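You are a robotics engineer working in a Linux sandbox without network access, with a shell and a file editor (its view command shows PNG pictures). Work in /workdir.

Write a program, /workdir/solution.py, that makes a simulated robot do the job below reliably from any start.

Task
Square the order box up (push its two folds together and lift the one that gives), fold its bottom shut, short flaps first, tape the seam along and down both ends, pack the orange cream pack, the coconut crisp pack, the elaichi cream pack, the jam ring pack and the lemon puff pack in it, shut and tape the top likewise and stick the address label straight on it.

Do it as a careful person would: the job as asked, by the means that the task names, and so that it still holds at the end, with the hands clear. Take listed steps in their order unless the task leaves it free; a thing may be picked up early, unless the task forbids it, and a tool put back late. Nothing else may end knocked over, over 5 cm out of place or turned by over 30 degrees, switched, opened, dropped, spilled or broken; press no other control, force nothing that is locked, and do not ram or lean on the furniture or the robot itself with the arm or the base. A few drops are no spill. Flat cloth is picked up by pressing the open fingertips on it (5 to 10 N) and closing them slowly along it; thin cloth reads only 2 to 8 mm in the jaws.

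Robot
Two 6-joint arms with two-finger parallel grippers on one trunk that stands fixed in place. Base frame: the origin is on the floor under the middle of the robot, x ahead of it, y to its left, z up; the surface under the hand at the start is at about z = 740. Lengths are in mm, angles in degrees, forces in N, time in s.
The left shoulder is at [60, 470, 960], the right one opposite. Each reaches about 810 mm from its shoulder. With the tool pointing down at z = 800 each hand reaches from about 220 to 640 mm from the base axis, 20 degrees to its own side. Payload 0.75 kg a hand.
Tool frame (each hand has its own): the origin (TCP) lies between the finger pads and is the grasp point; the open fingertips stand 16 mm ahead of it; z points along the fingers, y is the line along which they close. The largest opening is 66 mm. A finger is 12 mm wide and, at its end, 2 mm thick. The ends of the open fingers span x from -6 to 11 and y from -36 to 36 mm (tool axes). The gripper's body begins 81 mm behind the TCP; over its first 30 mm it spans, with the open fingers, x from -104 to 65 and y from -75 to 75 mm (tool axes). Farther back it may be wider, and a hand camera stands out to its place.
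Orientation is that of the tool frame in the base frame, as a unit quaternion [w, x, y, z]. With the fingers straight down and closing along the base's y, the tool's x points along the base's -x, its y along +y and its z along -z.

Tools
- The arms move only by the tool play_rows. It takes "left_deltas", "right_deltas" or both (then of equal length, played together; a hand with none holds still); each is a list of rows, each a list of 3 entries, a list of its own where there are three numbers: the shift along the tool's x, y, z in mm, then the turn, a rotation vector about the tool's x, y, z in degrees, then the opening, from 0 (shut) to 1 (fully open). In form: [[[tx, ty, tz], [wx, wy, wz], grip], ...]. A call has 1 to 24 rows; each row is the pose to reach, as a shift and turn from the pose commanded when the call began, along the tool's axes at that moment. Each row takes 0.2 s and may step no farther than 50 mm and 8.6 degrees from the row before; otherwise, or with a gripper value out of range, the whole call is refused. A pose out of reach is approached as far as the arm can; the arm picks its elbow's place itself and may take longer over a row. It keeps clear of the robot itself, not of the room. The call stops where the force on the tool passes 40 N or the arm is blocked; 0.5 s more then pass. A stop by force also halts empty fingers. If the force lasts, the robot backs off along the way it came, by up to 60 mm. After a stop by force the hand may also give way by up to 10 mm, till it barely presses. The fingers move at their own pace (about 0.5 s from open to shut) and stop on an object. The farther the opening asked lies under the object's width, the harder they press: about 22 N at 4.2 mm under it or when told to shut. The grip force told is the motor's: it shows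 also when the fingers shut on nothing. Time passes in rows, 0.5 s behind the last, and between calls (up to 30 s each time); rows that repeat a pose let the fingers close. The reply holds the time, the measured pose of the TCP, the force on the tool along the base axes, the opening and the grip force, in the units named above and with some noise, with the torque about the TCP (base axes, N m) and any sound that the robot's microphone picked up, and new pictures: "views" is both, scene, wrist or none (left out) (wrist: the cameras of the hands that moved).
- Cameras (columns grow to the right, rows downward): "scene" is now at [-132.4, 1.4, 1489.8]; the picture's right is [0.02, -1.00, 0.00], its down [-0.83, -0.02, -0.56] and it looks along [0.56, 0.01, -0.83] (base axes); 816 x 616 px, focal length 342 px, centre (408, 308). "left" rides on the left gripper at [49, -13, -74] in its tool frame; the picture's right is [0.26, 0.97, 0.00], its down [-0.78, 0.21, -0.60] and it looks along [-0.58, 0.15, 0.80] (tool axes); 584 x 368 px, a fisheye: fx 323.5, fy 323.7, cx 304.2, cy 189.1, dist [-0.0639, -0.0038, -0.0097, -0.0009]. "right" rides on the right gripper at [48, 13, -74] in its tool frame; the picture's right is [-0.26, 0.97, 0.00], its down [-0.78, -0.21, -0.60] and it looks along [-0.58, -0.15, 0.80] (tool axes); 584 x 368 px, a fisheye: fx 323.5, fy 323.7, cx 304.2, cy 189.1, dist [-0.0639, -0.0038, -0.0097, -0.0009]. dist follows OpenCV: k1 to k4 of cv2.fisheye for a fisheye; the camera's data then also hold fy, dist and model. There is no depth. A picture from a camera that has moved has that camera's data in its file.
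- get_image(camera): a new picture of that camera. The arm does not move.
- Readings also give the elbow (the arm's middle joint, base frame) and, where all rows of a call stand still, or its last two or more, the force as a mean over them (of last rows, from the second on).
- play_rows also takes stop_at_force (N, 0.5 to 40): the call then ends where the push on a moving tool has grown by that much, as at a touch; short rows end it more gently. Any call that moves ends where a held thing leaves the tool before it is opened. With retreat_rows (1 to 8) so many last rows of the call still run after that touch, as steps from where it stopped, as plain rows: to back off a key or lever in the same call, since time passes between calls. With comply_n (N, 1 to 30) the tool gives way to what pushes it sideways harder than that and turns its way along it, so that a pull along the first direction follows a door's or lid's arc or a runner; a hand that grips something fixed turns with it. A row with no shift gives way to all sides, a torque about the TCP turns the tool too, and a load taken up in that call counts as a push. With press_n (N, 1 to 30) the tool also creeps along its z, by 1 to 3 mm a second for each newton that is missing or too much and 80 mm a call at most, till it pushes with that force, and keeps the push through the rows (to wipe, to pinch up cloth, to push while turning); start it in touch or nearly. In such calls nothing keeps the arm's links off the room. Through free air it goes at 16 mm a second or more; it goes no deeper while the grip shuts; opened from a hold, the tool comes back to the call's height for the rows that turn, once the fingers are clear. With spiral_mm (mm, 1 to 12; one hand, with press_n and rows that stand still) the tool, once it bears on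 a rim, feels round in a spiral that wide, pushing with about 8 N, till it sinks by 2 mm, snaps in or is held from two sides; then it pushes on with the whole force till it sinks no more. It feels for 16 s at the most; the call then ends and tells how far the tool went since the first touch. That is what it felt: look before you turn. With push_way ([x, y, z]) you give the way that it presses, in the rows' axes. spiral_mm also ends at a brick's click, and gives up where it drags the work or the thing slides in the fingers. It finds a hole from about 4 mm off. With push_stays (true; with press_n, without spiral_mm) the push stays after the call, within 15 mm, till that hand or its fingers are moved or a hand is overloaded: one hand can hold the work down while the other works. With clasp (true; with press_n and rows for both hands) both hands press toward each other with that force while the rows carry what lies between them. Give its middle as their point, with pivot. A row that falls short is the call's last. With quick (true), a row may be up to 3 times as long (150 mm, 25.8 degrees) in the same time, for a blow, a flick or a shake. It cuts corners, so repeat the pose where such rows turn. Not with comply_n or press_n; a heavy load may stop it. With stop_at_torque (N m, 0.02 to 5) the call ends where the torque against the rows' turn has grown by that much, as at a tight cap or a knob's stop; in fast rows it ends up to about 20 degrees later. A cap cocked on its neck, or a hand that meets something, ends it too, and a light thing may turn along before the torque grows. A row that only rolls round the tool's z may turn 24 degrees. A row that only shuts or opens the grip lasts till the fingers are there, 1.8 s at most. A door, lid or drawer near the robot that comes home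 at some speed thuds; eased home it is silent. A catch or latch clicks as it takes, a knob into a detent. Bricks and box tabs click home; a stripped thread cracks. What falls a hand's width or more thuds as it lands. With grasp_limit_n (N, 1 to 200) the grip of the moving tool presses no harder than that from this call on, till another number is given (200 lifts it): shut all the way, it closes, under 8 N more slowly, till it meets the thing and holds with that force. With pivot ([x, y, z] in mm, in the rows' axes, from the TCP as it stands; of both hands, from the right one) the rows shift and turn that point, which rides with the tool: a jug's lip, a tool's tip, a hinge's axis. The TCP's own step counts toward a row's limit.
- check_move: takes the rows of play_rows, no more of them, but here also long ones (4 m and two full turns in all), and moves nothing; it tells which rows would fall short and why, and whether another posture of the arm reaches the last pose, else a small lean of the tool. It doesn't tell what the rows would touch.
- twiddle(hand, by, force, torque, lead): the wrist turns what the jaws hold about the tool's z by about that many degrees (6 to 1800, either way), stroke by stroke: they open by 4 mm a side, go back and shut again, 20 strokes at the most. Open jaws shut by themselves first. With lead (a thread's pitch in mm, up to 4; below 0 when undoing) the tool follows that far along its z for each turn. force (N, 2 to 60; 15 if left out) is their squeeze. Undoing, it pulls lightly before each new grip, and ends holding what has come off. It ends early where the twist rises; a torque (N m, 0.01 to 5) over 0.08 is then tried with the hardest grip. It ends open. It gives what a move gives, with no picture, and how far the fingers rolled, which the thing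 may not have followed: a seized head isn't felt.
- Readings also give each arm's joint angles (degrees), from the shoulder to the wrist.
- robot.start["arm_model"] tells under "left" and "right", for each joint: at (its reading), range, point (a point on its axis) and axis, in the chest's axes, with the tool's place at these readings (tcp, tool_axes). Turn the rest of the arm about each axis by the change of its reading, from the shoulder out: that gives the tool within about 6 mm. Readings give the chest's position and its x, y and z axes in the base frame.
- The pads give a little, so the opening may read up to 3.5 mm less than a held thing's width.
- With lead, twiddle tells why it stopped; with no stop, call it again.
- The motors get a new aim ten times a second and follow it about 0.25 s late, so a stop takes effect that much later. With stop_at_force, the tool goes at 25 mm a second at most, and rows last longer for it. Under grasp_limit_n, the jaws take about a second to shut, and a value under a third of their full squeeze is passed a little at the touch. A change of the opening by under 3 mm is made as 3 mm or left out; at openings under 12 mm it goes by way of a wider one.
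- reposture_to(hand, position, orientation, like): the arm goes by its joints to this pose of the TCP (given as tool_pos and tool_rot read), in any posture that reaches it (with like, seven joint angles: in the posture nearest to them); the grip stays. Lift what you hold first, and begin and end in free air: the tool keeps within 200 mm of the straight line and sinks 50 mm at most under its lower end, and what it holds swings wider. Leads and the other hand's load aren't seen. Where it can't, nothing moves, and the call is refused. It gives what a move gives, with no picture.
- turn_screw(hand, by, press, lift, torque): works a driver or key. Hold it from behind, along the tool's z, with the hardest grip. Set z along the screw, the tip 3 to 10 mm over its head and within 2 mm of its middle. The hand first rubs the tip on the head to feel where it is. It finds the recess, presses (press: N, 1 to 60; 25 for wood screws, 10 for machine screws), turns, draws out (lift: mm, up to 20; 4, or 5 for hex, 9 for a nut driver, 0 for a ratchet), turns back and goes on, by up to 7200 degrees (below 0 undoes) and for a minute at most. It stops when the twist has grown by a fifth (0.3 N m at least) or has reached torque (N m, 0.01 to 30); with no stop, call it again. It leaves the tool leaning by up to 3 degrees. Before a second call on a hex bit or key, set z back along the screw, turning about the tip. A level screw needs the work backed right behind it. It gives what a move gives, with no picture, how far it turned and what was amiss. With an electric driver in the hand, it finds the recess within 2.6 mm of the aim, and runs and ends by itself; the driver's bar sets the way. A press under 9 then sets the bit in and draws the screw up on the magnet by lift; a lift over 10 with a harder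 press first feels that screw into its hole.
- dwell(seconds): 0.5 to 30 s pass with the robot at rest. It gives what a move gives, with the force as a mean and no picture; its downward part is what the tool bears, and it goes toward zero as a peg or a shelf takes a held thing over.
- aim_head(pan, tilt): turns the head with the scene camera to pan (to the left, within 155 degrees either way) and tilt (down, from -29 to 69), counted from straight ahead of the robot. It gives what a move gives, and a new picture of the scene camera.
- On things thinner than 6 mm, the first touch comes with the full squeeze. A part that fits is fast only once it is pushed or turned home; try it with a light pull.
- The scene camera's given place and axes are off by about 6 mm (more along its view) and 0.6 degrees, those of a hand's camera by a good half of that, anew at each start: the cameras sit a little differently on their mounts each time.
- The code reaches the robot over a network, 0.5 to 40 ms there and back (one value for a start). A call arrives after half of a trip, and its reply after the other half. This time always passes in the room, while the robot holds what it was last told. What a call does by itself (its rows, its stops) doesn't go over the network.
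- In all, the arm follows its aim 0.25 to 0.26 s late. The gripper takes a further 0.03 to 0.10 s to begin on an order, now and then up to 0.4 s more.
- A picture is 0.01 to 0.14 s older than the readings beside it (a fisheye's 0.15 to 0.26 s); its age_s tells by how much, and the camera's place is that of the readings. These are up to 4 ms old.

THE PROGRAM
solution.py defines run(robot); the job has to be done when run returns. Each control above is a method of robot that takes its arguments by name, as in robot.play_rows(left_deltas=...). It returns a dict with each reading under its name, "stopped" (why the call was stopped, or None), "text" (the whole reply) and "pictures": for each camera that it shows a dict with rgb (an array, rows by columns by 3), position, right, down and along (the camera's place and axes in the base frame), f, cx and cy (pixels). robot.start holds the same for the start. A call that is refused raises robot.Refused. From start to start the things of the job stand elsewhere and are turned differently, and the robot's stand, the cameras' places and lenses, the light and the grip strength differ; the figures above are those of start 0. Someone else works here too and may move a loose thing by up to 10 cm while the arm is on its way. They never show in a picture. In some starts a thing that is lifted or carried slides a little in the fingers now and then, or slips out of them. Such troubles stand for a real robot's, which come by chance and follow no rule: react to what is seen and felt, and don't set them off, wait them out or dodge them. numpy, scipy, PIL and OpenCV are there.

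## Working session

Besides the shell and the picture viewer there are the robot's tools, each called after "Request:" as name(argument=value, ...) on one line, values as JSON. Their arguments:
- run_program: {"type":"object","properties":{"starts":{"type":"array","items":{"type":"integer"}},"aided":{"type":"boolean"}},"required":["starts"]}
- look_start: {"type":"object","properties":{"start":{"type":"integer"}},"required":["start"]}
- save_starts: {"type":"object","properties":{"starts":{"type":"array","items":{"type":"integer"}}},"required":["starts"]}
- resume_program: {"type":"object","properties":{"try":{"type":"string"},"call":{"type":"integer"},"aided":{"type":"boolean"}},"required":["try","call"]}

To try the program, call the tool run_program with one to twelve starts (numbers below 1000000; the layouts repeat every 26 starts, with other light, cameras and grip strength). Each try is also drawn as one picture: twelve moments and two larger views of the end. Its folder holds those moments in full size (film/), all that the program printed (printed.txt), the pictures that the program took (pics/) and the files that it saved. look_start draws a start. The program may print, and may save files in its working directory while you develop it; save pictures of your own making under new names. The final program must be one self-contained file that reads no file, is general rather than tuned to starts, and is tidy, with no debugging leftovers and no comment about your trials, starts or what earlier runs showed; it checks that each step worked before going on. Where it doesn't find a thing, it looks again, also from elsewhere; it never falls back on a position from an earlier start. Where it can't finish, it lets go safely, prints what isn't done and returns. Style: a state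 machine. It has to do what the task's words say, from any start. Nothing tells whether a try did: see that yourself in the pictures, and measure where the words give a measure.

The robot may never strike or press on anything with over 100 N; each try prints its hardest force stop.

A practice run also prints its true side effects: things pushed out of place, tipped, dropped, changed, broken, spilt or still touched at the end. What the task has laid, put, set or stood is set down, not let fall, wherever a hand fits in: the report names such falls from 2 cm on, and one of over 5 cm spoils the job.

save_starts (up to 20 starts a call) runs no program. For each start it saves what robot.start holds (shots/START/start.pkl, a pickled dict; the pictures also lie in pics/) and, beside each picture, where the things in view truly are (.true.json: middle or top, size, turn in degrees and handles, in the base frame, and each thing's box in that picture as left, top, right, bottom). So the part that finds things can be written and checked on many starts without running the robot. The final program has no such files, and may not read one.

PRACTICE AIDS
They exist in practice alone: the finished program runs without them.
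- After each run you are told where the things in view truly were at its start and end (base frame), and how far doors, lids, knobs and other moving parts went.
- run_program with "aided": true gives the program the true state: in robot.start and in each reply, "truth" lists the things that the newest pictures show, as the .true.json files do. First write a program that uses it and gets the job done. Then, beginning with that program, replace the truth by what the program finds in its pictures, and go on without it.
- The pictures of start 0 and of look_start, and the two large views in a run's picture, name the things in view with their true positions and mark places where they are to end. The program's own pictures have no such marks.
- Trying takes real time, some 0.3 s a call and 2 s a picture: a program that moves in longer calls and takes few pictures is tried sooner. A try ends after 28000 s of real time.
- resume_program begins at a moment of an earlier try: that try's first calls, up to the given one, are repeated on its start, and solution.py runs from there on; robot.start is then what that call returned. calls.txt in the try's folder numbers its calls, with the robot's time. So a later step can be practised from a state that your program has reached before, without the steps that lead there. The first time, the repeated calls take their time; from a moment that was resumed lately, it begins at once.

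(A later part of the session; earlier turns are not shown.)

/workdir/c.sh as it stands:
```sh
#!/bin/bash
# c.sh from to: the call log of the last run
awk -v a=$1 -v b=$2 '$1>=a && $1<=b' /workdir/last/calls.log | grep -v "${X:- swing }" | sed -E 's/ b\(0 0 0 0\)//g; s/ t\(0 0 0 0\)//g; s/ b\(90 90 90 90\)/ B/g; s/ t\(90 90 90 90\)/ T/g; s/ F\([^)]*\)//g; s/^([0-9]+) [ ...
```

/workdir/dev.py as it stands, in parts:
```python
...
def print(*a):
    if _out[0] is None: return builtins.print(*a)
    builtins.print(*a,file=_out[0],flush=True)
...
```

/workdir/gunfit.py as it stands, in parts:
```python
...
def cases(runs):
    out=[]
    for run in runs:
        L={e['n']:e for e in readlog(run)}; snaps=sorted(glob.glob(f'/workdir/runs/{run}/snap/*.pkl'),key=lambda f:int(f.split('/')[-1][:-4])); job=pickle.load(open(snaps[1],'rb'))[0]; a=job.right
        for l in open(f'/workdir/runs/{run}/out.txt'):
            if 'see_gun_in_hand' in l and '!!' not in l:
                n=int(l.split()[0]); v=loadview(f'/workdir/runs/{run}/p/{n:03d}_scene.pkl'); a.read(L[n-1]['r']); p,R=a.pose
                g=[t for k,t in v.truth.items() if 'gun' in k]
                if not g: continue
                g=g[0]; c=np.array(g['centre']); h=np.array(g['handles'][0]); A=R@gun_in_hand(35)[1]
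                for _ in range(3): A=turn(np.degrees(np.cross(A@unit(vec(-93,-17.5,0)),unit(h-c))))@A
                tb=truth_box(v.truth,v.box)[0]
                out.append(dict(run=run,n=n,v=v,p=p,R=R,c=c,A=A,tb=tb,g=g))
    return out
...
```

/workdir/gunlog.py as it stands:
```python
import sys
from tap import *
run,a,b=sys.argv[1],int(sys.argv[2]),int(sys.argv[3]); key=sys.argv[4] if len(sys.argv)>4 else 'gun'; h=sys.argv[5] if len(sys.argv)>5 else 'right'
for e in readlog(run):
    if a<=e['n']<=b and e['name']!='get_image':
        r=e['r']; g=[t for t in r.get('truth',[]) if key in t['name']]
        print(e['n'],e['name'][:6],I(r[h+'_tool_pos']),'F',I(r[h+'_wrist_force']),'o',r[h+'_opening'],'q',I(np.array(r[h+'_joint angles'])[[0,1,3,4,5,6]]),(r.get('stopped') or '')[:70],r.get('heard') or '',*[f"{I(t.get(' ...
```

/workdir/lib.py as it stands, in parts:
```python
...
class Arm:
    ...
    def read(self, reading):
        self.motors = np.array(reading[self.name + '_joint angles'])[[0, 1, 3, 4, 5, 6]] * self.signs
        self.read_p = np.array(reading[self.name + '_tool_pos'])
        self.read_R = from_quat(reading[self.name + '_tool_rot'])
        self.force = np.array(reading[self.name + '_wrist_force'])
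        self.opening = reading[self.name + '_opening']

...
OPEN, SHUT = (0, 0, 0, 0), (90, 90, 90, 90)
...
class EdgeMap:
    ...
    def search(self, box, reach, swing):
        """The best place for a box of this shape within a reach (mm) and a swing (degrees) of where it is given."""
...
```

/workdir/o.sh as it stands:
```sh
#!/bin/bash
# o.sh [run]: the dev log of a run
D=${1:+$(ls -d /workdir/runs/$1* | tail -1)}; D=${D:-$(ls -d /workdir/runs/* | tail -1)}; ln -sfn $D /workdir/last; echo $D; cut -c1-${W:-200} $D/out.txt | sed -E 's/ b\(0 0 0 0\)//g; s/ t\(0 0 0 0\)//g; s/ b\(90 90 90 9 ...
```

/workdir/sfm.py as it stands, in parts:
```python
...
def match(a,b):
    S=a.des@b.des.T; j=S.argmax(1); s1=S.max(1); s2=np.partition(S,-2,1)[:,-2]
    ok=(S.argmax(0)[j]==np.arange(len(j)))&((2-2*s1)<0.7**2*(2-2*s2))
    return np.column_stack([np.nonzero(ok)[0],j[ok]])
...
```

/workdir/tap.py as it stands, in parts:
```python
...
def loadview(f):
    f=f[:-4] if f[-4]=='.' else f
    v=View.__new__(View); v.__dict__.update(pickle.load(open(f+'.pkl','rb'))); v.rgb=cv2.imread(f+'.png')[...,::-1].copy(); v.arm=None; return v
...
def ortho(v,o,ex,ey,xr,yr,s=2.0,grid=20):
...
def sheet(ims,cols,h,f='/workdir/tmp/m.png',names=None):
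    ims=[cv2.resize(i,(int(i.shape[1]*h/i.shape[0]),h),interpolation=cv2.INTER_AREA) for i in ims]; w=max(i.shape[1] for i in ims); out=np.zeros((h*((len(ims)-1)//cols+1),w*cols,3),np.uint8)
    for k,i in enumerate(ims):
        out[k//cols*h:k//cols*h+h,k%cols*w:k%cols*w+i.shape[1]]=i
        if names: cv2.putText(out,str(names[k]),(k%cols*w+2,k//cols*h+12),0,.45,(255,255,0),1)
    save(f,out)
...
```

```bash
cd /workdir && cat tap.py
```

```text
"""development tap around the robot: log, pictures, truth, snapshots"""
import os,sys,pickle,builtins,time
os.environ.setdefault('OMP_NUM_THREADS','1')
from lib import *
np.set_printoptions(precision=1,suppress=True,linewidth=220)
_out=[None]
def say(*a):
    builtins.print(*a,file=_out[0] or sys.stdout,flush=True)
class Tap:
    def __init__(s,robot,n=0):
        _out[0]=open('out.txt','w'); s.robot=robot; s.Refused=robot.Refused; s.start=robot.start; s.n=n; s.truth={}; s.now={}; s.log=open('log.pkl','wb'); s.take('start',{},robot.start)
    def take(s,name,k,r):
        if r.get('truth'): s.now={t['name'].replace('order box ',''):t for t in r['truth']}; s.truth.update(s.now)
        for c,d in (r.get('pictures') or {}).items():
            os.makedirs('p',exist_ok=True); cv2.imwrite(f'p/{s.n:03d}_{c}.png',d['rgb'][...,::-1])
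        s.reply=r; s.t=r.get('time',getattr(s,'t',0) if 't' in s.__dict__ else 0)
        rr={a:b for a,b in r.items() if a not in('pictures','text')}; rr['pictures']={c:{a:b for a,b in d.items() if a!='rgb'} for c,d in (r.get('pictures') or {}).items()}
        pickle.dump(dict(n=s.n,name=name,k=k,r=rr),s.log); s.log.flush()
    def __getattr__(s,name):
        def f(**k):
            try: r=getattr(s.robot,name)(**k)
            except s.Refused as e: say('REFUSED',name,e,I(k.get('like',[]))); raise
            s.n+=1; s.take(name,k,r); return r
        return f
def readlog(run):
    f=open(f'/workdir/runs/{run}/log.pkl','rb'); L=[]
    while True:
        try: L.append(pickle.load(f))
        except EOFError: return L
SHOWQ=[False]
def I(v): return '('+' '.join(str(int(round(x))) for x in v)+')'
def armstr(a):
    p,R=a.pose; return f'{a.name[0].upper()}{I(p)} lag{I(a.lag)} push{I(a.felt)} F{I(a.force)} o{a.opening:.0f}'+(f' q{I(a.q)}' if SHOWQ[0] else '')
def extra(r):
    return {k:v for k,v in r.items() if k not in('text','pictures','truth','time','stopped','taken','arm_model') and not k.startswith(('left_','right_','chest','head')) and 'joints allow' not in k and 'stops so' not in k} or ''
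VERB=[True]
_calls=[None]
def note(*a):
    if _calls[0] is None: _calls[0]=open('calls.log','w')
    builtins.print(*a,file=_calls[0],flush=True)
def where():
    import traceback
    return '/'.join(f'{t.name}:{t.lineno}' for t in traceback.extract_stack() if t.filename.endswith('lib.py') and t.name not in('run','move','go','both','_play','call','travel','reach','swing','<listcomp>','grip'))[-70:]
JOB=[None]
def tbox(job):
    try:
        b,e=truth_box(job.body.robot.now,job.box); return (bs(b) if b else '')+(f' e{e:.0f}' if 5<e<99 else '')+(f" tilt{job.body.robot.now['order box']['tilt']:.0f}" if 'order box' in job.body.robot.now and b and b.roll==90 else '')
    except Exception as x: return 'box?'
def tthing(job,key):
    for n,t in job.body.robot.now.items():
        if key in n and 'tray' not in n and 'feeder' not in n: return f"{I(t.get('centre') or t.get('middle') or t.get('top'))} yaw{t.get('yaw',0):.1f} tilt{t.get('tilt',0):.0f}"
    return '?'
def troller(job):
    """the true roller in the true box's frame (along, across, over the lid)"""
    try:
        T=job.body.robot.now; g=[t for n,t in T.items() if 'gun' in n][0]; b=truth_box(T,job.box)[0]; c=np.array(g['centre']); h=np.array(g['handles'][0])
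        A=job.right.pose[1]@gun_in_hand(*job.gun_seat)[1]; want=unit(h-c); have=A@unit(vec(-93,-17.5,0)); A=turn(np.degrees(np.cross(have,want)))@A
        return 'TR'+I((c+A@ROLLER-b.lid)@turn(Z*b.yaw))+f' box({b.x:.0f} {b.y:.0f} {b.yaw:.0f})'
    except Exception as x: return 'TR?'
def tseat(job):
    try:
        g=[t for n,t in job.body.robot.now.items() if 'gun' in n][0]; c=np.array(g['centre']); h=np.array(g['handles'][0]); p,R=job.right.pose; A=R@gun_in_hand(35,0,0,0)[1]
        for _ in range(3): A=turn(np.degrees(np.cross(A@unit(vec(-93,-17.5,0)),unit(h-c))))@A
        u=(R.T@A)[:,0]; return I([np.degrees(np.arctan2(u[2],-u[0])),*(A.T@(c-p)-GUN_GRASP)])+f'tw{np.degrees(np.arcsin(u[1])):.0f}'
    except Exception: return '?'
def save_job(job,state):
    t=job.body.robot; e=job.__dict__.pop('edges',None); job.body.robot=None; os.makedirs('snap',exist_ok=True)
    pickle.dump((job,state),open(f'snap/{t.n}.pkl','wb')); job.body.robot=t; job.edges=e
class Halt(BaseException): pass
UNTIL=[None]; MAXTROUBLE=[99]
STATES=[]
def _wrap():
    import lib,functools
    play,swing,look=Body._play,Body.swing,Body.look
    def _play(s,plans):
        try: play(s,plans)
        finally: note(s.robot.n,where(),' | '.join(armstr(a) for a in plans),(s.robot.reply['stopped'] or '')[:90],extra(s.robot.reply),(troller(JOB[0]) if JOB[0].right.holds=='gun' else tbox(JOB[0])) if JOB[0] and s.robot.now else '')
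    def _swing(s,arm,q,*a,**k):
        try: swing(s,arm,q,*a,**k)
        finally: note(s.robot.n,where(),'swing',arm.name[0].upper()+I(arm.pose[0]),'q'+I(arm.q),(s.robot.reply['stopped'] or '')[:90],extra(s.robot.reply))
    def _look(s,arm=None):
        v=look(s,arm); v.n=s.robot.n; d={k:x for k,x in v.__dict__.items() if k not in('rgb','arm')}; d['name']=arm.name if arm else 'scene'; d['truth']=s.robot.now
        os.makedirs('p',exist_ok=True)
        if JOB[0]: d['box']=JOB[0].box
        pickle.dump(d,open(f'p/{v.n:03d}_{d["name"]}.pkl','wb')); note(v.n,where(),'look',d['name'])
        return v
    Body._play,Body.swing,Body.look=_play,_swing,_look
    lib.print=lambda *a:(say('  !!',JOB[0].body.robot.n,*a),builtins.print(*a))
    def after(name,text):
        f=getattr(Job,name)
        @functools.wraps(f)
        def g(s,*a,**k):
            r=f(s,*a,**k); say('   ',s.body.robot.n,name,text(s,r,*a)); return r
        setattr(Job,name,g)
    fp=lib.fit_place
    def fit_place(view,shape,place,*a):
        r=fp(view,shape,place,*a)
        if JOB[0] and getattr(view,'arm',None) and not DRY[0]: say('     ',JOB[0].body.robot.n,'fit',shape[0][0],I(r[0].p),f'{r[0].yaw:.0f} share {r[1]:.2f} off',I((r[0].p-place.p)@place.axes))
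        return r
    lib.fit_place=fit_place
    after('see_box',lambda s,r,*a:f'{bs(s.box)} c{s.edges.clarity(s.box):.2f} T{tbox(s)}' if not DRY[0] else '')
    after('see_flaps',lambda s,r,*a:f'{bs(s.box)} T{tbox(s)}')
    after('see_shear',lambda s,r,*a:f'{bs(s.box)}')
    after('see_gun',lambda s,r:f'{I(s.gun.p)} {s.gun.yaw:.1f} T{tthing(s,"gun")}')
    after('see_pack',lambda s,r,n:f'{n} {I(r.p)} {r.yaw:.1f} T{tthing(s,n)}')
    after('see_gun_in_hand',lambda s,r:f'seat{s.gun_seat} T{tseat(s)} {I((s.right.pose[0]+s.right.pose[1]@s.right.contact-s.box.lid)@turn(Z*s.box.yaw))} {troller(s)}')
    after('gun_sag',lambda s,r,*a:f'{r:.0f} T{tseat(s)}')
    after('see_roller',lambda s,r:f'seat{s.gun_seat} aside {r:.0f} T{tseat(s)} {I((s.right.pose[0]+s.right.pose[1]@s.right.contact-s.box.lid)@turn(Z*s.box.yaw)-r*X)} {troller(s)}')
    after('roll_tape',lambda s,r,*a:f'{a[-1]} rips {r} {s.body.heard.count("snap")*"SNAP"} {armstr(s.right)} {troller(s)}')
    for name in Job.STATES if hasattr(Job,'STATES') else [n for n,f in vars(Job).items() if callable(f) and f.__code__.co_firstlineno>=Job.survey.__code__.co_firstlineno and f.__code__.co_argcount==1 and ('return self.' in __import__('inspect').getsource(f) or n=='return_gun') and not n.startswith('see_')]:
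        def make(f,name):
            @functools.wraps(f)
            def g(s):
                key=(name,len(s.to_do)); s.tries[key]-=1; save_job(s,name); s.tries[key]+=1
                say(f'== {s.body.robot.n} {name} try{s.attempt} t={s.body.robot.t:.0f} real={time.time()-T0:.0f}',tbox(s) if s.body.robot.now else '')
                if UNTIL[0] and UNTIL[0](s,name): raise Halt
                try: return f(s)
                except Trouble as e:
                    import traceback
                    say('  !! at','/'.join(f'{t.name}:{t.lineno}' for t in traceback.extract_tb(e.__traceback__) if t.filename.endswith('lib.py')))
                    MAXTROUBLE[0]-=1
                    if MAXTROUBLE[0]<0: say('  !!',s.body.robot.n,e); raise Halt
                    raise
            return g
        setattr(Job,name,make(getattr(Job,name),name)); STATES.append(name)
DRY=[False]; T0=time.time()
_wrap()
def dev(robot,run=None,n=0,until=None,troubles=99,state=None,before=None):
    """runs the job, from a snapshot if one is named"""
    if run:
        job,name=pickle.load(open(f'/workdir/runs/{run}/snap/{n}.pkl','rb')); job.body.robot=Tap(robot,n)
    else: job,name=Job(Tap(robot)),None
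    if not hasattr(job,'bare'): job.bare=[up_first_end, onto_seam, along_seam, down_last_end]
    JOB[0]=job; MAXTROUBLE[0]=troubles
    UNTIL[0]=(lambda s,name:name==until) if isinstance(until,str) else until
    name=state or name
    try:
        if before: before(job)
        job.run(name and getattr(job,name))
    except Halt:
        say('HALT',job.body.robot.n)
        if not DRY[0]: job.body.look()
    except Exception:
        import traceback; say(traceback.format_exc()[-1500:])
    say('END',job.body.robot.n,f't={job.body.robot.t:.0f} real={time.time()-T0:.0f}')
    return job
def loadview(f):
    f=f[:-4] if f[-4]=='.' else f
    v=View.__new__(View); v.__dict__.update(pickle.load(open(f+'.pkl','rb'))); v.rgb=cv2.imread(f+'.png')[...,::-1].copy(); v.arm=None; return v
def angles(b):
    T=b.robot.now
    say('   ANG',' '.join(f"{''.join(w[0] for w in n.split())}={t['now']:.3g}" for n,t in sorted(T.items()) if 'now' in t),'| box',*[T.get('order box',{}).get(k) for k in('centre','yaw','tilt')])
def tell(b,*names):
    for n,t in b.robot.now.items():
        if any(k in n for k in names): say('   T',n,{k:v for k,v in t.items() if k not in('name','box','moves','shut_open')})
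def save(f,im): cv2.imwrite(f,np.ascontiguousarray(im[...,::-1]))
def tip(p,R,g=None,f=None): return (p-TIP*R[:,2],R,g,f)
def lookpose(arm,target,direction,dist,up=Z):
    s=-arm.side; cam=vec(48.5,13*s,-74); al=unit([-0.58,-0.15*s,0.8]); dn=unit([-0.78,-0.21*s,-0.6])
    R=frame(direction,up)@frame(al,dn).T
    return np.array(target)-unit(direction)*dist-R@cam,R
def best(arm,p,R):
    qs=[q for q in postures(arm.shoulder,p,R) if joint_room(q)>4]
    if not qs: raise Trouble(f'no posture {p}')
    return max(qs,key=lambda q:q[4])
def ortho(v,o,ex,ey,xr,yr,s=2.0,grid=20):
    xs=np.arange(xr[0],xr[1],1/s); ys=np.arange(yr[0],yr[1],1/s)
    u=v.pixel(o+xs[None,:,None]*ex+ys[:,None,None]*ey).astype(np.float32); im=cv2.remap(v.rgb,u[...,0],u[...,1],cv2.INTER_CUBIC)
    if grid:
        gx=range(int(np.ceil(xr[0]/grid))*grid,int(xr[1]),grid); gy=range(int(np.ceil(yr[0]/grid))*grid,int(yr[1]),grid)
        for x in gx:
            for y in gy: cv2.circle(im,(int((x-xr[0])*s),int((y-yr[0])*s)),1,(0,255,255),-1)
            if x%(2*grid)==0: cv2.putText(im,str(x),(int((x-xr[0])*s)-8,10),0,0.35,(0,255,255),1)
        for y in gy:
            if y%(2*grid)==0: cv2.putText(im,str(y),(0,int((y-yr[0])*s)+4),0,0.35,(0,255,255),1)
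    return im
FRONT=[1]
def true_box(b,T=None):
    """centre and axes (length, width, height) of the squared box from the truth"""
    T=T or b.robot.now; P=[];Q=[]
    S={'front':vec(0,-1,0),'back':vec(0,1,0),'left':vec(1,0,0),'right':vec(-1,0,0)}
    for n,t in T.items():
        w=n.split(); c=t.get('centre') or t.get('middle')
        if n=='order box': w=['front','wall']
        if w[0] not in S or c is None: continue
        s=S[w[0]]; long=s[1]!=0; p=s*(92 if long else 132)
        if w[-1]=='flap':
            a=t['now']; u=Z*(1 if w[1]=='top' else -1); p=s*(90 if long else 130)+u*(53 if long else 49)+46*(u*cosd(a)-s*sind(a))+2*(s*cosd(a)+u*sind(a))
        P.append(p); Q.append(c)
        if n=='order box' and len([m for m in T if 'wall' in m or 'flap' in m])<4 and abs(c[2]-795)<20 and t['tilt']<5:
            u=turn(Z*t['yaw'])[:,0]*FRONT[0]; P+=[p+X*100,p-X*100,p+Z*50]; Q+=[np.array(c)+u*100,np.array(c)-u*100,np.array(c)+Z*50]
    P=np.array(P); Q=np.array(Q,float); u,_,vt=np.linalg.svd((Q-Q.mean(0)).T@(P-P.mean(0))); R=u@np.diag([1,1,np.linalg.det(u@vt)])@vt
    p=Q.mean(0)-R@P.mean(0); return p,R,np.abs(P@R.T+p-Q).max()
def boxstr(b):
    T=b.robot.now
    try: p,R,e=true_box(b); s=f'box{I(p)} l{heading(R[:,0]):.0f}/{np.degrees(np.arcsin(R[2,0])):.0f} w/{np.degrees(np.arcsin(R[2,1])):.0f} h/{np.degrees(np.arcsin(R[2,2])):.0f} e{e:.0f}'
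    except Exception as x: s='box?'
    return s+' '+' '.join(f"{''.join(w[0] for w in n.split())}={t['now']:.0f}" for n,t in sorted(T.items()) if 'now' in t and (abs(t['now'])>1.5) and n!='back wall')
def show(b,t='',*arms): say(b.robot.n,t,*[armstr(a) for a in arms],boxstr(b))
def truth_box(T,old=None):
    """Box record from a truth dict"""
    T={n.replace('order box ',''):t for n,t in T.items()}; N=('front','left','back','right')
    sh=[T[k]['now'] if k!='back wall' else 180-T[k]['now'] for k in('left wall','right wall','back wall') if k in T]
    fl={e:tuple(T.get(f'{n} {e} flap',{}).get('now',getattr(old,e)[i] if old else 0) for i,n in enumerate(N)) for e in('bottom','top')}
    sh=sh[0] if sh else (old.shear if old else 90); best=None
    for roll in(0,90,180,270):
        m=Box(0,0,0,roll,sh,**fl); P=[];Q=[]
        for i,n in enumerate(N):
            for k,j in((f'{n} wall' if i else 'order box',i),(f'{n} bottom flap',4+2*i),(f'{n} top flap',5+2*i)):
                if k in T: P.append(m.panels[j].mean(0)); Q.append(T[k].get('centre') or T[k]['middle'])
        if len(P)<2: return None,99
        P=np.array(P); Q=np.array(Q,float); a=(P-P.mean(0))[:,:2]@[1,1j]; c=(Q-Q.mean(0))[:,:2]@[1,1j]; yaw=np.degrees(np.angle((c*a.conj()).sum()))
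        R=turn(Z*yaw); t=Q.mean(0)-R@P.mean(0); e=np.abs(P@R.T+t*(1,1,0)-Q).max()
        if best is None or e<best[1]: best=(replace(m,x=t[0],y=t[1],yaw=yaw),e)
    return best
def bs(b): return f'[{b.x:.1f} {b.y:.1f} yaw{b.yaw:.1f} r{b.roll} s{b.shear:.0f} b{I(b.bottom)} t{I(b.top)}]' if b else 'None'
def draw_box(v,box,s=3,col=(0,255,255)):
    u=v.pixel(box.panels.reshape(-1,3)); a=np.maximum(u.min(0).astype(int)-15,0); c=u.max(0).astype(int)+15
    im=cv2.resize(v.rgb[a[1]:c[1],a[0]:c[0]],None,fx=s,fy=s,interpolation=cv2.INTER_CUBIC)
    for p in (v.pixel(box.edges(v.p).mean(1))-a+.5)*s-.5: cv2.circle(im,tuple(np.rint(p).astype(int).tolist()),1,col,-1)
    return im
def sheet(ims,cols,h,f='/workdir/tmp/m.png',names=None):
    ims=[cv2.resize(i,(int(i.shape[1]*h/i.shape[0]),h),interpolation=cv2.INTER_AREA) for i in ims]; w=max(i.shape[1] for i in ims); out=np.zeros((h*((len(ims)-1)//cols+1),w*cols,3),np.uint8)
    for k,i in enumerate(ims):
        out[k//cols*h:k//cols*h+h,k%cols*w:k%cols*w+i.shape[1]]=i
        if names: cv2.putText(out,str(names[k]),(k%cols*w+2,k//cols*h+12),0,.45,(255,255,0),1)
    save(f,out)
def view010(s):
    L=readlog(f'010_start{s}'); e=[e for e in L if e['n']==2][0]['r']; d=dict(e['pictures']['scene']); d['rgb']=cv2.imread(f'/workdir/runs/010_start{s}/p/002_scene.png')[...,::-1].copy()
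    v=View(d); v.truth={t['name']:t for t in e['truth']}; return v
def view010(s):
    d=pickle.load(open(f'/workdir/runs/010_start{s}/p/002_scene.pkl','rb')); d['rgb']=cv2.imread(f'/workdir/runs/010_start{s}/p/002_scene.png')[...,::-1].copy()
    v=View(d); v.arm=None; v.truth={t['name']:t for t in pickle.load(open(f'/workdir/runs/010_start{s}/log.pkl','rb'))[-1]['r']['truth']}; return v
```

```bash
cd /workdir && grep -E "see_roller|see_gun_in|roll_tape|gun_sag|!!" runs/086_start6/out.txt | head -30 | cut -c1-170
```

```text
    298 gun_sag 2 T(34 0 2 3)tw-0
    305 roll_tape (-172, 34, -15) rips 0  R(593 -258 1151) lag(-2 0 -4) push(0 0 2) F(0 0 -3) o21 TR(-162 0 29) box(391 -110 141)
    307 see_gun_in_hand seat[32.8  0.   0.  -2. ] T(34 5 -2 2)tw-0 (-171 0 32) TR(-162 0 28) box(391 -110 141)
    315 roll_tape (-152, 34, -10) rips 2  R(565 -238 1162) lag(2 -2 1) push(0 0 0) F(2 0 -6) o22 TR(-166 -11 23) box(388 -111 141)
    316 roll_tape (-116, 34, -10) rips 0  R(536 -215 1156) lag(-2 -2 -5) push(1 0 2) F(5 1 -3) o22 TR(-126 -10 17) box(388 -111 141)
    318 see_roller seat[33.  0.  0. -2.] aside -3 T(37 8 -2 2)tw5 (-114 0 31) TR(-126 -10 17) box(388 -111 141)
    327 roll_tape (np.float64(-63.0), 36, -10) rips 3  R(492 -185 1164) lag(2 -4 0) push(0 0 1) F(0 -1 -6) o22 TR(-40 4 39) box(388 -111 141)
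    328 roll_tape (-50, 36, -10) rips 0  R(482 -177 1160) lag(0 -4 -4) push(1 1 1) F(4 2 -2) o22 TR(-26 5 36) box(388 -111 141)
    337 roll_tape (-55, 34, 24) rips 0  R(393 -104 1161) lag(-6 2 -7) push(-2 -2 4) F(1 1 -2) o22 TR(-28 1 20) box(388 -111 141)
    339 see_roller seat[32.8  0.   0.  -2. ] aside -21 T(33 6 -1 0)tw-5 (-28 2 28) TR(-30 3 19) box(388 -111 141)
    352 roll_tape (124, 34, 50) rips 7  R(194 59 1123) lag(-7 3 -8) push(0 0 3) F(1 0 -6) o22 TR(136 1 19) box(389 -111 141)
    353 roll_tape (124, 36, 50) rips 0  R(194 58 1124) lag(-7 3 -9) push(0 0 3) F(1 0 -6) o22 TR(136 1 21) box(389 -111 141)
    354 roll_tape (172, 24, 60) rips 0  R(139 104 1091) lag(-1 4 -5) push(-1 -3 2) F(1 -6 -5) o22 TR(180 -5 11) box(389 -111 141)
    360 roll_tape (180, 10, 58) rips 2 SNAP R(133 108 1079) lag(-7 4 -9) push(0 -1 2) F(0 1 -6) o23 TR(213 2 -26) box(389 -111 141)
    362 roll_tape (208, 70, 45) rips 0 SNAP R(139 103 1172) lag(-6 2 -4) push(0 0 2) F(0 -1 -6) o22 TR(240 3 46) box(389 -111 141)
  !! 403 Tape is missing: along seam, down last end
    430 gun_sag 2 T(34 1 1 3)tw-1
    437 roll_tape (-172, 34, -15) rips 0  R(595 -254 1152) lag(-1 -1 -4) push(0 0 1) F(1 0 -2) o22 TR(-164 -2 30) box(390 -107 141)
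    439 see_gun_in_hand seat[33.  0.  0. -3.] T(34 5 -1 2)tw-1 (-171 -1 32) TR(-164 -2 28) box(390 -107 141)
    440 roll_tape (-116, 34, -10) rips 0  R(537 -213 1158) lag(0 -2 -4) push(0 -1 2) F(5 0 -3) o22 TR(-108 1 29) box(390 -107 141)
    442 see_roller seat[32.  0.  0. -3.] aside -9 T(34 5 -2 1)tw-1 (-109 5 32) TR(-108 2 29) box(390 -107 141)
    443 roll_tape (-50, 36, -10) rips 0  R(483 -172 1160) lag(0 -3 -4) push(0 0 2) F(5 1 -1) o22 TR(-44 0 30) box(390 -107 141)
    452 roll_tape (-55, 34, 24) rips 0  R(395 -102 1159) lag(-7 1 -9) push(-1 -1 5) F(1 0 -2) o22 TR(-42 0 22) box(390 -108 141)
    454 see_roller seat[32.2  0.   0.  -3. ] aside -9 T(34 4 -1 0)tw-1 (-40 2 27) TR(-42 0 22) box(390 -108 141)
    465 roll_tape (124, 34, 50) rips 6  R(191 57 1123) lag(-7 3 -8) push(0 0 3) F(1 0 -7) o22 TR(135 3 22) box(391 -107 141)
    466 roll_tape (124, 36, 50) rips 0  R(191 57 1124) lag(-7 2 -9) push(0 0 3) F(1 1 -6) o22 TR(135 3 23) box(391 -107 141)
    467 roll_tape (172, 24, 60) rips 0  R(137 101 1092) lag(-1 2 -3) push(-1 -2 1) F(1 -6 -5) o22 TR(178 -3 15) box(391 -107 141)
    473 roll_tape (180, 10, 58) rips 2 SNAP R(130 104 1079) lag(-8 3 -9) push(0 0 3) F(0 2 -5) o23 TR(212 5 -25) box(391 -107 141)
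    475 roll_tape (208, 70, 45) rips 0 SNAP R(135 101 1170) lag(-8 3 -6) push(0 0 3) F(0 1 -6) o22 TR(240 5 45) box(391 -107 141)
  !! 515 Tape is missing: along seam, down last end
```

```bash
cd /workdir && ./c.sh 339 362 | cut -c1-200; python gunlog.py 086_start6 353 361
```

```text
339 see_roller:1493 look scene
340 roll_tape:1550 R(399 -109 1159) lag(-3 1 -5) push(-2 -2 3) o22   TR(-39 1 18) box(388 -111 141)
341 roll_tape:1550 R(399 -107 1152) lag(1 4 3) push(-4 -4 1) o22   TR(-42 3 12) box(389 -111 141)
342 roll_tape:1550 R(398 -106 1148) lag(-2 8 2) push(-4 -5 -7) o22  {'heard': 'rip'} TR(-50 5 11) box(389 -111 141)
343 roll_tape:1550 R(360 -76 1143) lag(1 -4 -4) push(-1 0 -5) o22  {'heard': 'rip'} TR(-20 5 11) box(389 -111 141)
344 roll_tape:1550 R(355 -71 1140) lag(0 3 -2) push(-2 -3 -7) o22   TR(-20 3 12) box(389 -111 141)
345 roll_tape:1550 R(354 -70 1138) lag(-1 3 -2) push(-1 -3 -8) o22  {'heard': 'rip'} TR(-23 4 11) box(389 -111 141)
346 roll_tape:1550 R(322 -44 1134) lag(7 -6 -1) push(-2 0 -7) o22  {'heard': 'rip'} TR(9 3 11) box(389 -111 141)
347 roll_tape:1550 R(252 15 1116) lag(4 -2 -4) push(-2 -1 -6) o22  {'heard': 'rip, rip'} TR(68 0 12) box(389 -111 141)
348 roll_tape:1550 R(245 18 1111) lag(2 0 -2) push(0 -2 -9) o22   TR(69 1 11) box(389 -111 141)
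349 roll_tape:1550 R(245 18 1110) lag(3 0 -1) push(0 -1 -10) o22   TR(68 0 10) box(389 -111 141)
350 roll_tape:1550 R(199 57 1090) lag(2 -2 -4) push(-1 0 -6) o22  {'heard': 'rip'} TR(106 3 12) box(389 -111 141)
351 roll_tape:1550 R(197 60 1107) lag(1 3 -1) push(-2 -3 1) o22   TR(125 -1 11) box(389 -111 141)
352 roll_tape:1550 R(194 59 1123) lag(-7 3 -8) push(0 0 3) o22   TR(136 1 19) box(389 -111 141)
353 roll_tape:1550 R(194 58 1124) lag(-7 3 -9) push(0 0 3) o22   TR(136 1 21) box(389 -111 141)
354 roll_tape:1550 R(139 104 1091) lag(-1 4 -5) push(-1 -3 2) o22   TR(180 -5 11) box(389 -111 141)
355 roll_tape:1550 R(135 107 1034) lag(-1 1 -6) push(-1 -1 2) o22   TR(170 -2 -29) box(389 -111 141)
356 roll_tape:1550 R(160 99 1031) lag(10 -5 0) push(3 -6 2) o22  {'heard': 'snap, rip'} TR(150 -8 -39) box(389 -111 141)
357 roll_tape:1550 R(159 100 1004) lag(10 -5 1) push(3 -6 1) o22  {'heard': 'rip'} TR(150 -6 -64) box(389 -111 141)
358 roll_tape:1550 R(167 97 1037) lag(11 -12 -9) push(3 -1 4) o23   TR(152 1 -40) box(389 -111 141)
359 roll_tape:1550 R(134 107 1061) lag(-6 2 -10) push(0 0 3) o23   TR(207 3 -40) box(389 -111 141)
360 roll_tape:1550 R(133 108 1079) lag(-7 4 -9) push(0 -1 2) o23   TR(213 2 -26) box(389 -111 141)
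361 roll_tape:1550 R(131 109 1123) lag(-7 4 -7) push(0 -1 3) o23  {'heard': 'snap'} TR(241 2 1) box(389 -111 141)
362 roll_tape:1550 R(139 103 1172) lag(-6 2 -4) push(0 0 2) o22   TR(240 3 46) box(389 -111 141)
353 play_r (206 53 1112) F (1 0 -6) o 21.8 q (92 19 76 116 -68 30)   (230 17 1094) y-40 t91
354 play_r (155 101 1077) F (1 -6 -5) o 21.8 q (99 33 63 110 -77 26)   (180 61 1070) y-39 t92
355 play_r (153 101 1020) F (0 0 -2) o 21.8 q (100 38 68 105 -78 31)   (177 62 1020) y-39 t92
356 play_r (178 92 1016) F (-3 7 -4) o 22.4 q (97 37 71 103 -77 30)  snap, rip (201 53 1014) y-40 t92
357 play_r (178 92 990) F (-4 3 -2) o 22.4 q (98 39 73 102 -76 34)  rip (200 53 988) y-41 t92
358 play_r (184 90 1022) F (-2 3 -8) o 23.1 q (97 36 70 105 -78 29)   (204 49 1017) y-43 t92
359 play_r (150 102 1046) F (0 1 -6) o 23.4 q (99 35 65 110 -76 30)   (171 64 1031) y-40 t92
360 play_r (149 104 1065) F (0 1 -6) o 23.4 q (99 34 63 112 -76 28)   (170 66 1047) y-40 t92
361 play_r (145 108 1110) F (1 2 -6) o 22.8 q (99 31 56 118 -76 26)  snap (164 70 1083) y-40 t92
```

```bash
cd /workdir && for d in runs/08[256]_start*; do python - "$d" <<'E'
import sys,re
d=sys.argv[1]
out=open(d+'/out.txt').read().splitlines(); calls={int(l.split()[0]):l for l in open(d+'/calls.log') if l.split()[0].isdigit()}
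for i,l in enumerate(out):
    m=re.match(r'\s+(\d+) roll_tape \(17\d, 24, 60\)',l)
    if m:
        n=int(m[1]); row=[]
        for k in range(n-4,n+6):
            c=calls.get(k,''); t=re.search(r'TR\((-?\d+) (-?\d+) (-?\d+)\)',c)
            h=re.search(r"'heard': '([^']*)'",c)
            row.append((f'{t[1]},{t[3]}' if t else '?')+(''.join(w.strip()[0].upper() for w in h[1].split(',')) if h else '')+('|' if k==n-1 else ''))
        res=next((x for x in out[i:] if '!!' in x or ('==' in x and 'check_tape' not in x)),'')
        print(d[5:],n,' '.join(row),' ->',re.sub(r'.*(missing: |== \d+ )','',res)[:28])
E
done
```

```text
082_start19 325 110,12 119,15 120,33 121,36| 166,29 167,28 160,-19 152,-36SR 149,-56R 192,-63  ->   !! at check_tape:1753/put_
082_start3 321 122,11 128,15 132,30 132,31| 178,23 177,25 171,-20 151,-22R 151,-42 190,-52R  -> stand_upright try0 t=596 rea
082_start3 810 115,11R 124,18 125,37 126,38| 176,28 176,28 170,-13 148,-18R 149,-38R 184,-43R  -> take_label try0 t=1276 real=
082_start7 338 105,12R 119,13 123,29 123,31| 170,23 170,23 164,-21 150,-26 150,-54 196,-63S  -> onto seam, along seam, down 
082_start7 345 150,-26 150,-54 196,-63S 200,-21| 190,2 190,2 178,-37 150,-36R 151,-56R 198,-64  -> onto seam, along seam, down 
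082_start7 457 113,12R 128,15 133,29 132,31| 177,25 177,25 171,-19 151,-21R 150,-42R 194,-54  -> stand_upright try0 t=770 rea
082_start7 852 115,11 127,11 125,31 125,33| 171,26 171,26 169,-17 147,-25R 148,-49R 193,-57  -> take_label try0 t=1328 real=
085_start1 340 119,12R 125,19 127,37 127,39| 173,31 167,-13 150,-31R 152,-52R 196,-57 202,-18  -> stand_upright try0 t=619 rea
085_start1 870 115,12 124,17 125,36 125,38| 176,23 169,-16 149,-27R 148,-45R 190,-53 197,-13  -> up first end
085_start1 983 ? ? 71,37S 122,42| 171,30 209,31 208,72 209,73 ? ?  -> take_label try0 t=1518 real=
085_start2 339 114,12R 129,12 139,25 139,26| 187,14 177,-34 152,-39SR 151,-58R 203,-65 207,-25  -> down last end
085_start2 444 ? ? 86,30 137,30| 183,16 173,-30 150,-36R 151,-60R 202,-68 208,-26  ->   !! at check_tape:1799/put_
085_start2 544 ? ? 80,25 131,27| 177,15 166,-27 152,-50R 152,-70 206,-79 210,-36  -> down last end
085_start2 650 ? ? 87,29 138,30| 184,17 174,-28 151,-37 150,-58R 204,-67 207,-25  -> down last end
085_start2 756 ? ? 87,29 146,24| 189,9 178,-36 152,-40R 153,-62 204,-68 210,-28  -> down last end
085_start2 862 ? ? 84,32 138,34| 185,20 176,-26 152,-36R 151,-58 206,-65 211,-25  ->   !! 901 Not done: tape its 
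086_start19 341 111,12R 123,15 125,34 125,36| 172,28 165,-14 150,-12R 155,-62R 154,-32 202,-28  -> stand_upright try0 t=623 rea
086_start19 757 108,10R 126,11 129,28 129,30| 176,21 171,-20 149,-35SR 149,-61RSR 149,-33 201,-30  -> along seam, down last end
086_start2 491 111,10R 125,11 140,19 141,22| 185,9 178,-33 151,-38SR 152,-64R 154,-40 212,-40  -> down last end
086_start2 596 ? ? 87,28 136,29| 183,14 174,-26 152,-36R 151,-62 154,-39 211,-36  -> down last end
086_start2 701 ? ? 81,29 132,32| 179,18 171,-23 150,-21R 153,-54R 154,-36 210,-35  -> down last end
086_start2 804 ? ? 85,30 134,33| 182,17 172,-20 152,-21R 152,-51R 154,-35 209,-34  -> stand_upright try0 t=1323 re
086_start2 1205 111,11 125,12 146,13 148,15| 190,4 181,-36 149,-37SR 149,-62RSR 149,-39 207,-39  -> down last end
086_start2 1332 ? ? 82,27 136,29| 184,14 175,-25 150,-41 148,-63RSR 150,-34 208,-36  -> down last end
086_start2 1436 ? ? 81,30 130,33| 178,19 172,-21 148,-30R 149,-51R 152,-40 212,-40  -> down last end
086_start2 1564 ? ? 84,28 136,24| 182,15 175,-24 148,-36 148,-61RSR 151,-36 207,-35  -> down last end
086_start5 342 110,12R 126,11 131,30 130,32| 178,22 171,-19 151,-28R 152,-56R 153,-33 204,-28  -> stand_upright try0 t=626 rea
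086_start6 354 106,12R 125,11 136,19 136,21| 180,11 170,-29 150,-39SR 150,-64R 152,-40 207,-40  -> along seam, down last end
086_start6 467 107,12R 123,11 135,22 135,23| 178,15 170,-25 150,-38SR 148,-60R 150,-38 205,-36  -> along seam, down last end
086_start6 580 106,12R 123,12R 135,21 135,24| 181,15 171,-27 150,-40SR 150,-63R 152,-39 206,-36  -> down last end
086_start6 683 ? ? 82,26 133,29| 179,17 170,-24 149,-37R 151,-64R 151,-39 205,-37  -> down last end
086_start6 785 ? ? 83,26 133,28| 179,17 171,-26 151,-36R 151,-62 151,-38 204,-35  -> down last end
086_start6 887 ? ? 82,23 129,28| 179,13 169,-26 150,-39R 149,-63R 152,-40 205,-38  -> down last end
```

```bash
cd /workdir && cat > tmp/lastend.py <<'E'
import sys; sys.path.insert(0,'/workdir')
from tap import *
import glob,re
ims=[];names=[]
for run in sys.argv[1:]:
    out=open(f'runs/{run}/out.txt').read().splitlines()
    for i,l in enumerate(out):
        if l.startswith('==') and 'check_tape' in l:
            m=next((re.match(r'\s+(\d+) see_box \[(\S+) (\S+) yaw(\S+) r(\d+)',x) for x in out[i+1:i+4] if 'see_box' in x),None)
            if not m: continue
            v=loadview(f'runs/{run}/p/{int(m[1]):03d}_scene'); b=replace(v.box,x=float(m[2]),y=float(m[3]),yaw=float(m[4]))
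            b=replace(b,**{b.end:SHUT}); al,ac=b.level_axes
            wall=ortho(v,b.lid+134*al,ac,-Z,(-50,50),(0,90),2,0); top=ortho(v,b.lid,ac,al,(-50,50),(60,134),2,0)
            im=np.vstack([top,wall]); 
            for z in range(0,90,25): im[148+2*z,:8]=(0,255,255)
            ims.append(im); names.append(run[8:]+':'+m[1])
sheet(ims,8,300,names=names)
E
python tmp/lastend.py 086_start2 086_start6 086_start19
```

```text
(no output)
```

View /workdir/tmp/m.png

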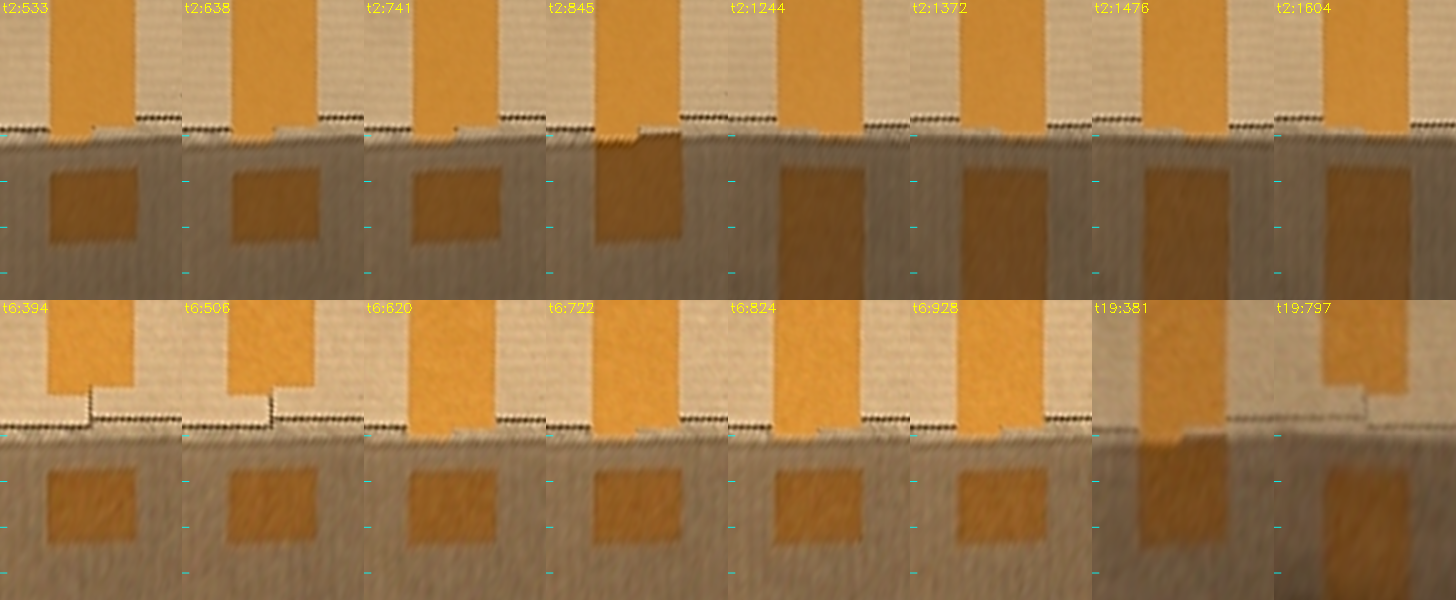

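```bash
cd /workdir && ./o.sh 086_start4 | grep -A14 "== .* tape_seam try0" | cut -c1-190; n=$(grep -m1 "was stopped" last/out.txt | awk '{print $2}'); X=zzz ./c.sh $((n-14)) $((n+3)) | cut -c1-220; python gunlog.py 086_start4 $((n-10)) $((n+3))
```

```text
== 264 tape_seam try0 t=456 real=371 [381.6 -117.6 yaw142.1 r180 s92 B t(0 0 -1 0)]
    266 see_box [380.0 -104.2 yaw142.6 r180 s90 B] c0.18 T[381.5 -117.6 yaw142.1 r180 s92 B t(0 0 -1 0)]
    268 see_gun (584 -464 768) 23.5 T?
      274 fit tape (581 -469 768) 24 share 0.40 off (-4 -4 0)
    284 see_box [379.6 -103.9 yaw142.5 r180 s90 B] c0.18 T[380.8 -117.5 yaw142.1 r180 s92 B]
    284 gun_sag 8 T(33 -9 -5 1)tw-1
  !! at tape_seam:1794/turn_gun:1529/travel:639/swing:332
  !! 290 tape_seam: the right arm was stopped on its way
== 290 tape_seam try1 t=486 real=399 [381.6 -118.0 yaw142.0 r180 s92 B t(0 0 -1 0)]
    295 see_box [380.3 -103.9 yaw142.4 r180 s90 B] c0.18 T[381.6 -118.0 yaw142.0 r180 s92 b(89 90 88 90) t(2 0 -1 0)]
  !! at tape_seam:1790/take_gun:1439/see_gun:1324/seek:1303
  !! 306 tape_seam: the tape gun is not to be seen
== 308 tape_seam try2 t=504 real=417 [381.6 -118.2 yaw142.0 r180 s92 b(87 90 87 90) t(0 0 -1 0)]
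    310 see_box [380.0 -104.4 yaw142.3 r180 s90 B] c0.18 T[381.6 -118.2 yaw142.0 r180 s92 b(87 90 86 90) t(0 0 -1 0)]
  !! at tape_seam:1790/take_gun:1439/see_gun:1324/seek:1303
276 glide:344 swing R(541 -506 765) q(-11 34 110 57 20 -86)  
277 glide:344 swing R(541 -506 762) q(-11 34 110 57 20 -87)  
278 glide:344 swing R(541 -506 760) q(-11 34 110 58 19 -87)  
279 glide:344 swing R(540 -506 757) q(-11 35 109 58 19 -87)  
280 take_gun:1453 R(541 -508 757) lag(1 -2 1) push(1 0 -2) o22   [380.8 -117.5 yaw142.1 r180 s92 B]
281 glide:344 swing R(539 -505 785) q(-11 30 110 50 23 -79)  
282 glide:344 swing R(537 -506 814) q(-11 26 110 42 25 -70)  
284 seek:1289 look scene
285 turn_gun:1529 swing R(544 -453 864) q(-4 26 95 21 50 -46)  
286 turn_gun:1529 swing R(531 -450 926) q(2 25 80 0 75 -22)  
287 turn_gun:1529 swing R(529 -451 924) q(2 25 81 0 74 28)  
288 turn_gun:1529 swing R(531 -449 926) q(2 25 80 0 74 79)  
289 turn_gun:1529 swing R(530 -450 927) q(2 25 80 0 74 130)  
290 turn_gun:1529 swing R(573 -354 1017) q(5 24 69 22 74 134) stopped (right hand): the held thing left the tool; the commanded pose is now the measured {'stopped (right hand)': 'the held thing left the tool; the command
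291 rest:1274 swing R(482 -431 1068) q(-1 6 83 14 83 85)  
292 rest:1274 swing R(374 -486 1095) q(-8 -11 96 7 91 35)  
293 rest:1274 swing R(256 -519 1099) q(-14 -29 110 0 99 -14)  
280 play_r (533 -498 756) F (-3 -1 3) o 21.6 q (-10 34 109 54 21 -86)   (577 -479 769) y23 t0
281 repost (530 -497 783) F (4 0 -7) o 21.6 q (-10 30 110 45 24 -77)   (575 -476 793) y23 t4
282 repost (528 -500 811) F (0 0 -6) o 21.6 q (-10 26 110 37 27 -68)   (574 -478 822) y23 t4
283 dwell (528 -500 812) F (0 0 -7) o 21.6 q (-10 26 110 37 27 -68)   (573 -477 823) y23 t4
285 repost (534 -456 861) F (1 1 -7) o 21.6 q (-4 25 95 16 52 -44)   (576 -419 864) y32 t16
286 repost (524 -460 928) F (1 1 -7) o 21.6 q (3 25 80 -5 76 -20)   (563 -423 905) y24 t34
287 repost (522 -461 926) F (5 0 -3) o 21.6 q (3 25 81 -5 76 30)   (575 -468 903) y-27 t34
288 repost (524 -459 928) F (0 0 -6) o 21.6 q (3 25 80 -4 76 81)   (552 -504 905) y-77 t35
289 repost (524 -460 929) F (3 0 -4) o 21.6 q (3 25 81 -5 76 132)   (506 -511 906) y-128 t34
290 repost (566 -362 1012) F (0 -2 -1) o 0.0 q (6 23 69 17 76 136) stopped (right hand): the held thing left the tool; the commanded pose 
291 repost (474 -441 1064) F (4 -1 1) o 0.0 q (-1 6 83 10 84 87)  
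292 repost (364 -498 1094) F (2 0 2) o 0.0 q (-7 -12 96 3 93 37)  
293 repost (246 -530 1100) F (2 -1 1) o 0.0 q (-13 -29 110 -5 101 -12)  
```

```bash
cd /workdir && grep -H "left the tool" runs/0[78]*/calls.log | cut -c1-175 | sed 's/stopped (.*//; s/runs\///; s/\/calls.log//'
```

```text
081_start0:108 withdraw:1255 swing R(472 -393 1148) q(17 -23 122 127 -19 -113) 
082_start0:315 withdraw:1265 swing R(477 -487 948) q(-11 5 109 23 52 -46) 
082_start2:270 tape_seam:1732 swing R(618 -403 1016) q(-4 20 83 45 50 36) 
083_start2:151 put_gun:1483 swing R(547 -500 906) q(-11 16 106 32 35 -59) 
083_start28:323 put_gun:1483 swing R(552 -474 1007) q(-7 5 105 31 34 -59) 
084_start2:311 turn_gun:1502 swing R(529 -450 929) q(2 25 81 0 74 77) 
085_start2:467 check_tape:1799/put_gun_aside:1516/put_gun:1499/turn_gun:1526 swing R(533 -449 932) q(3 25 80 0 74 -22) 
086_start2:1282 tape_seam:1794/turn_gun:1529 swing R(536 -447 933) q(2 24 80 1 73 -23) 
086_start2:1514 tape_seam:1794/turn_gun:1529 swing R(541 -447 913) q(0 25 84 7 66 -29) 
086_start4:290 tape_seam:1794/turn_gun:1529 swing R(573 -354 1017) q(5 24 69 22 74 134) 
086_start5:569 withdraw:1270/rest:1274 swing L(406 461 1069) q(5 -3 93 -11 90 55) 
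```

```bash
cd /workdir && python gunlog.py 086_start2 1274 1284 | cut -c1-170;  python gunlog.py 086_start2 1498 1512 | cut -c1-170; grep -E "see_gun |fit tape" runs/086_start2/out.txt | tail -14 | cut -c1-120
```

```text
1274 repost (545 -514 762) F (0 -1 1) o 49.8 q (-11 34 110 60 16 -81)   (595 -472 769) y21 t0
1275 repost (544 -514 760) F (-4 0 4) o 50.0 q (-11 34 110 59 16 -80)   (595 -472 769) y21 t0
1276 play_r (545 -514 760) F (-3 -1 6) o 21.8 q (-11 34 110 60 16 -82)   (595 -468 769) y20 t0
1277 repost (544 -512 788) F (3 0 -7) o 21.8 q (-11 30 110 50 19 -72)   (594 -466 793) y20 t4
1278 repost (546 -513 822) F (-1 0 -7) o 21.8 q (-11 26 110 40 22 -61)   (596 -469 826) y19 t4
1279 dwell (546 -513 822) F (1 0 -6) o 21.8 q (-11 25 110 40 22 -61)   (596 -469 826) y19 t4
1281 repost (551 -454 869) F (1 0 -6) o 21.8 q (-4 25 95 22 48 -41)   (593 -407 862) y30 t16
1282 repost (538 -445 935) F (1 0 2) o 0.0 q (2 24 81 4 72 -22) stopped (right hand): the held thing left the tool; the commanded pose  (553 -441 769) y25 t0
1283 repost (411 -500 1048) F (2 -1 0) o 0.0 q (-6 -3 96 3 85 -17)   (553 -441 769) y25 t0
1284 repost (260 -514 1098) F (2 -1 1) o 0.0 q (-15 -30 110 2 98 -13)  
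1498 repost (435 -492 998) F (-2 0 -1) o 49.8 q (-13 -4 110 20 62 -36)   (591 -467 769) y24 t0
1499 repost (544 -504 854) F (-3 1 1) o 49.8 q (-10 21 109 37 27 -59)   (591 -467 769) y24 t0
1500 repost (542 -504 810) F (1 -1 0) o 49.8 q (-10 27 111 46 22 -69)   (591 -467 769) y24 t0
1501 dwell (541 -504 810) F (0 0 1) o 49.8 q (-10 27 111 46 22 -69)   (591 -467 769) y24 t0
1503 repost (544 -509 787) F (-2 0 1) o 49.8 q (-11 30 110 51 20 -75)   (591 -467 769) y24 t0
1504 repost (545 -510 768) F (-1 0 2) o 49.8 q (-11 33 110 58 18 -82)   (591 -467 769) y24 t0
1505 repost (544 -510 765) F (1 0 1) o 49.8 q (-11 34 110 58 18 -82)   (591 -467 769) y24 t0
1506 repost (543 -510 762) F (0 0 1) o 49.8 q (-11 34 110 60 17 -84)   (591 -467 769) y24 t0
1507 repost (542 -510 760) F (-3 1 5) o 49.8 q (-11 34 110 60 17 -84)   (591 -467 769) y24 t0
1508 play_r (544 -510 760) F (-2 2 6) o 21.8 q (-11 34 110 60 17 -85)   (591 -462 769) y22 t0
1509 repost (542 -509 789) F (3 0 -7) o 21.8 q (-11 30 110 51 20 -75)   (589 -461 793) y22 t4
1510 repost (545 -509 823) F (1 0 -6) o 21.8 q (-11 26 109 43 24 -66)   (593 -463 827) y22 t4
1511 dwell (545 -510 823) F (0 -1 -7) o 21.8 q (-11 26 109 42 24 -66)   (592 -463 827) y22 t4
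    761 see_gun (586 -459 768) 23.0 T?
      767 fit tape (585 -466 768) 24 share 0.39 off (-4 -6 0)
    1122 see_gun (583 -461 768) 22.2 T?
      1128 fit tape (582 -468 768) 23 share 0.39 off (-3 -6 0)
    1264 see_gun (590 -465 768) 19.5 T?
      1270 fit tape (588 -472 768) 20 share 0.41 off (-4 -6 0)
    1288 see_gun (547 -434 768) 23.5 T?
      1294 fit tape (546 -440 768) 24 share 0.39 off (-3 -5 0)
    1392 see_gun (590 -463 768) 19.0 T?
      1398 fit tape (588 -469 768) 20 share 0.39 off (-4 -5 0)
    1496 see_gun (586 -460 768) 22.5 T?
      1502 fit tape (583 -467 768) 24 share 0.39 off (-5 -5 0)
    1520 see_gun (562 -417 768) 24.5 T?
      1526 fit tape (562 -424 768) 25 share 0.40 off (-3 -6 0)
```

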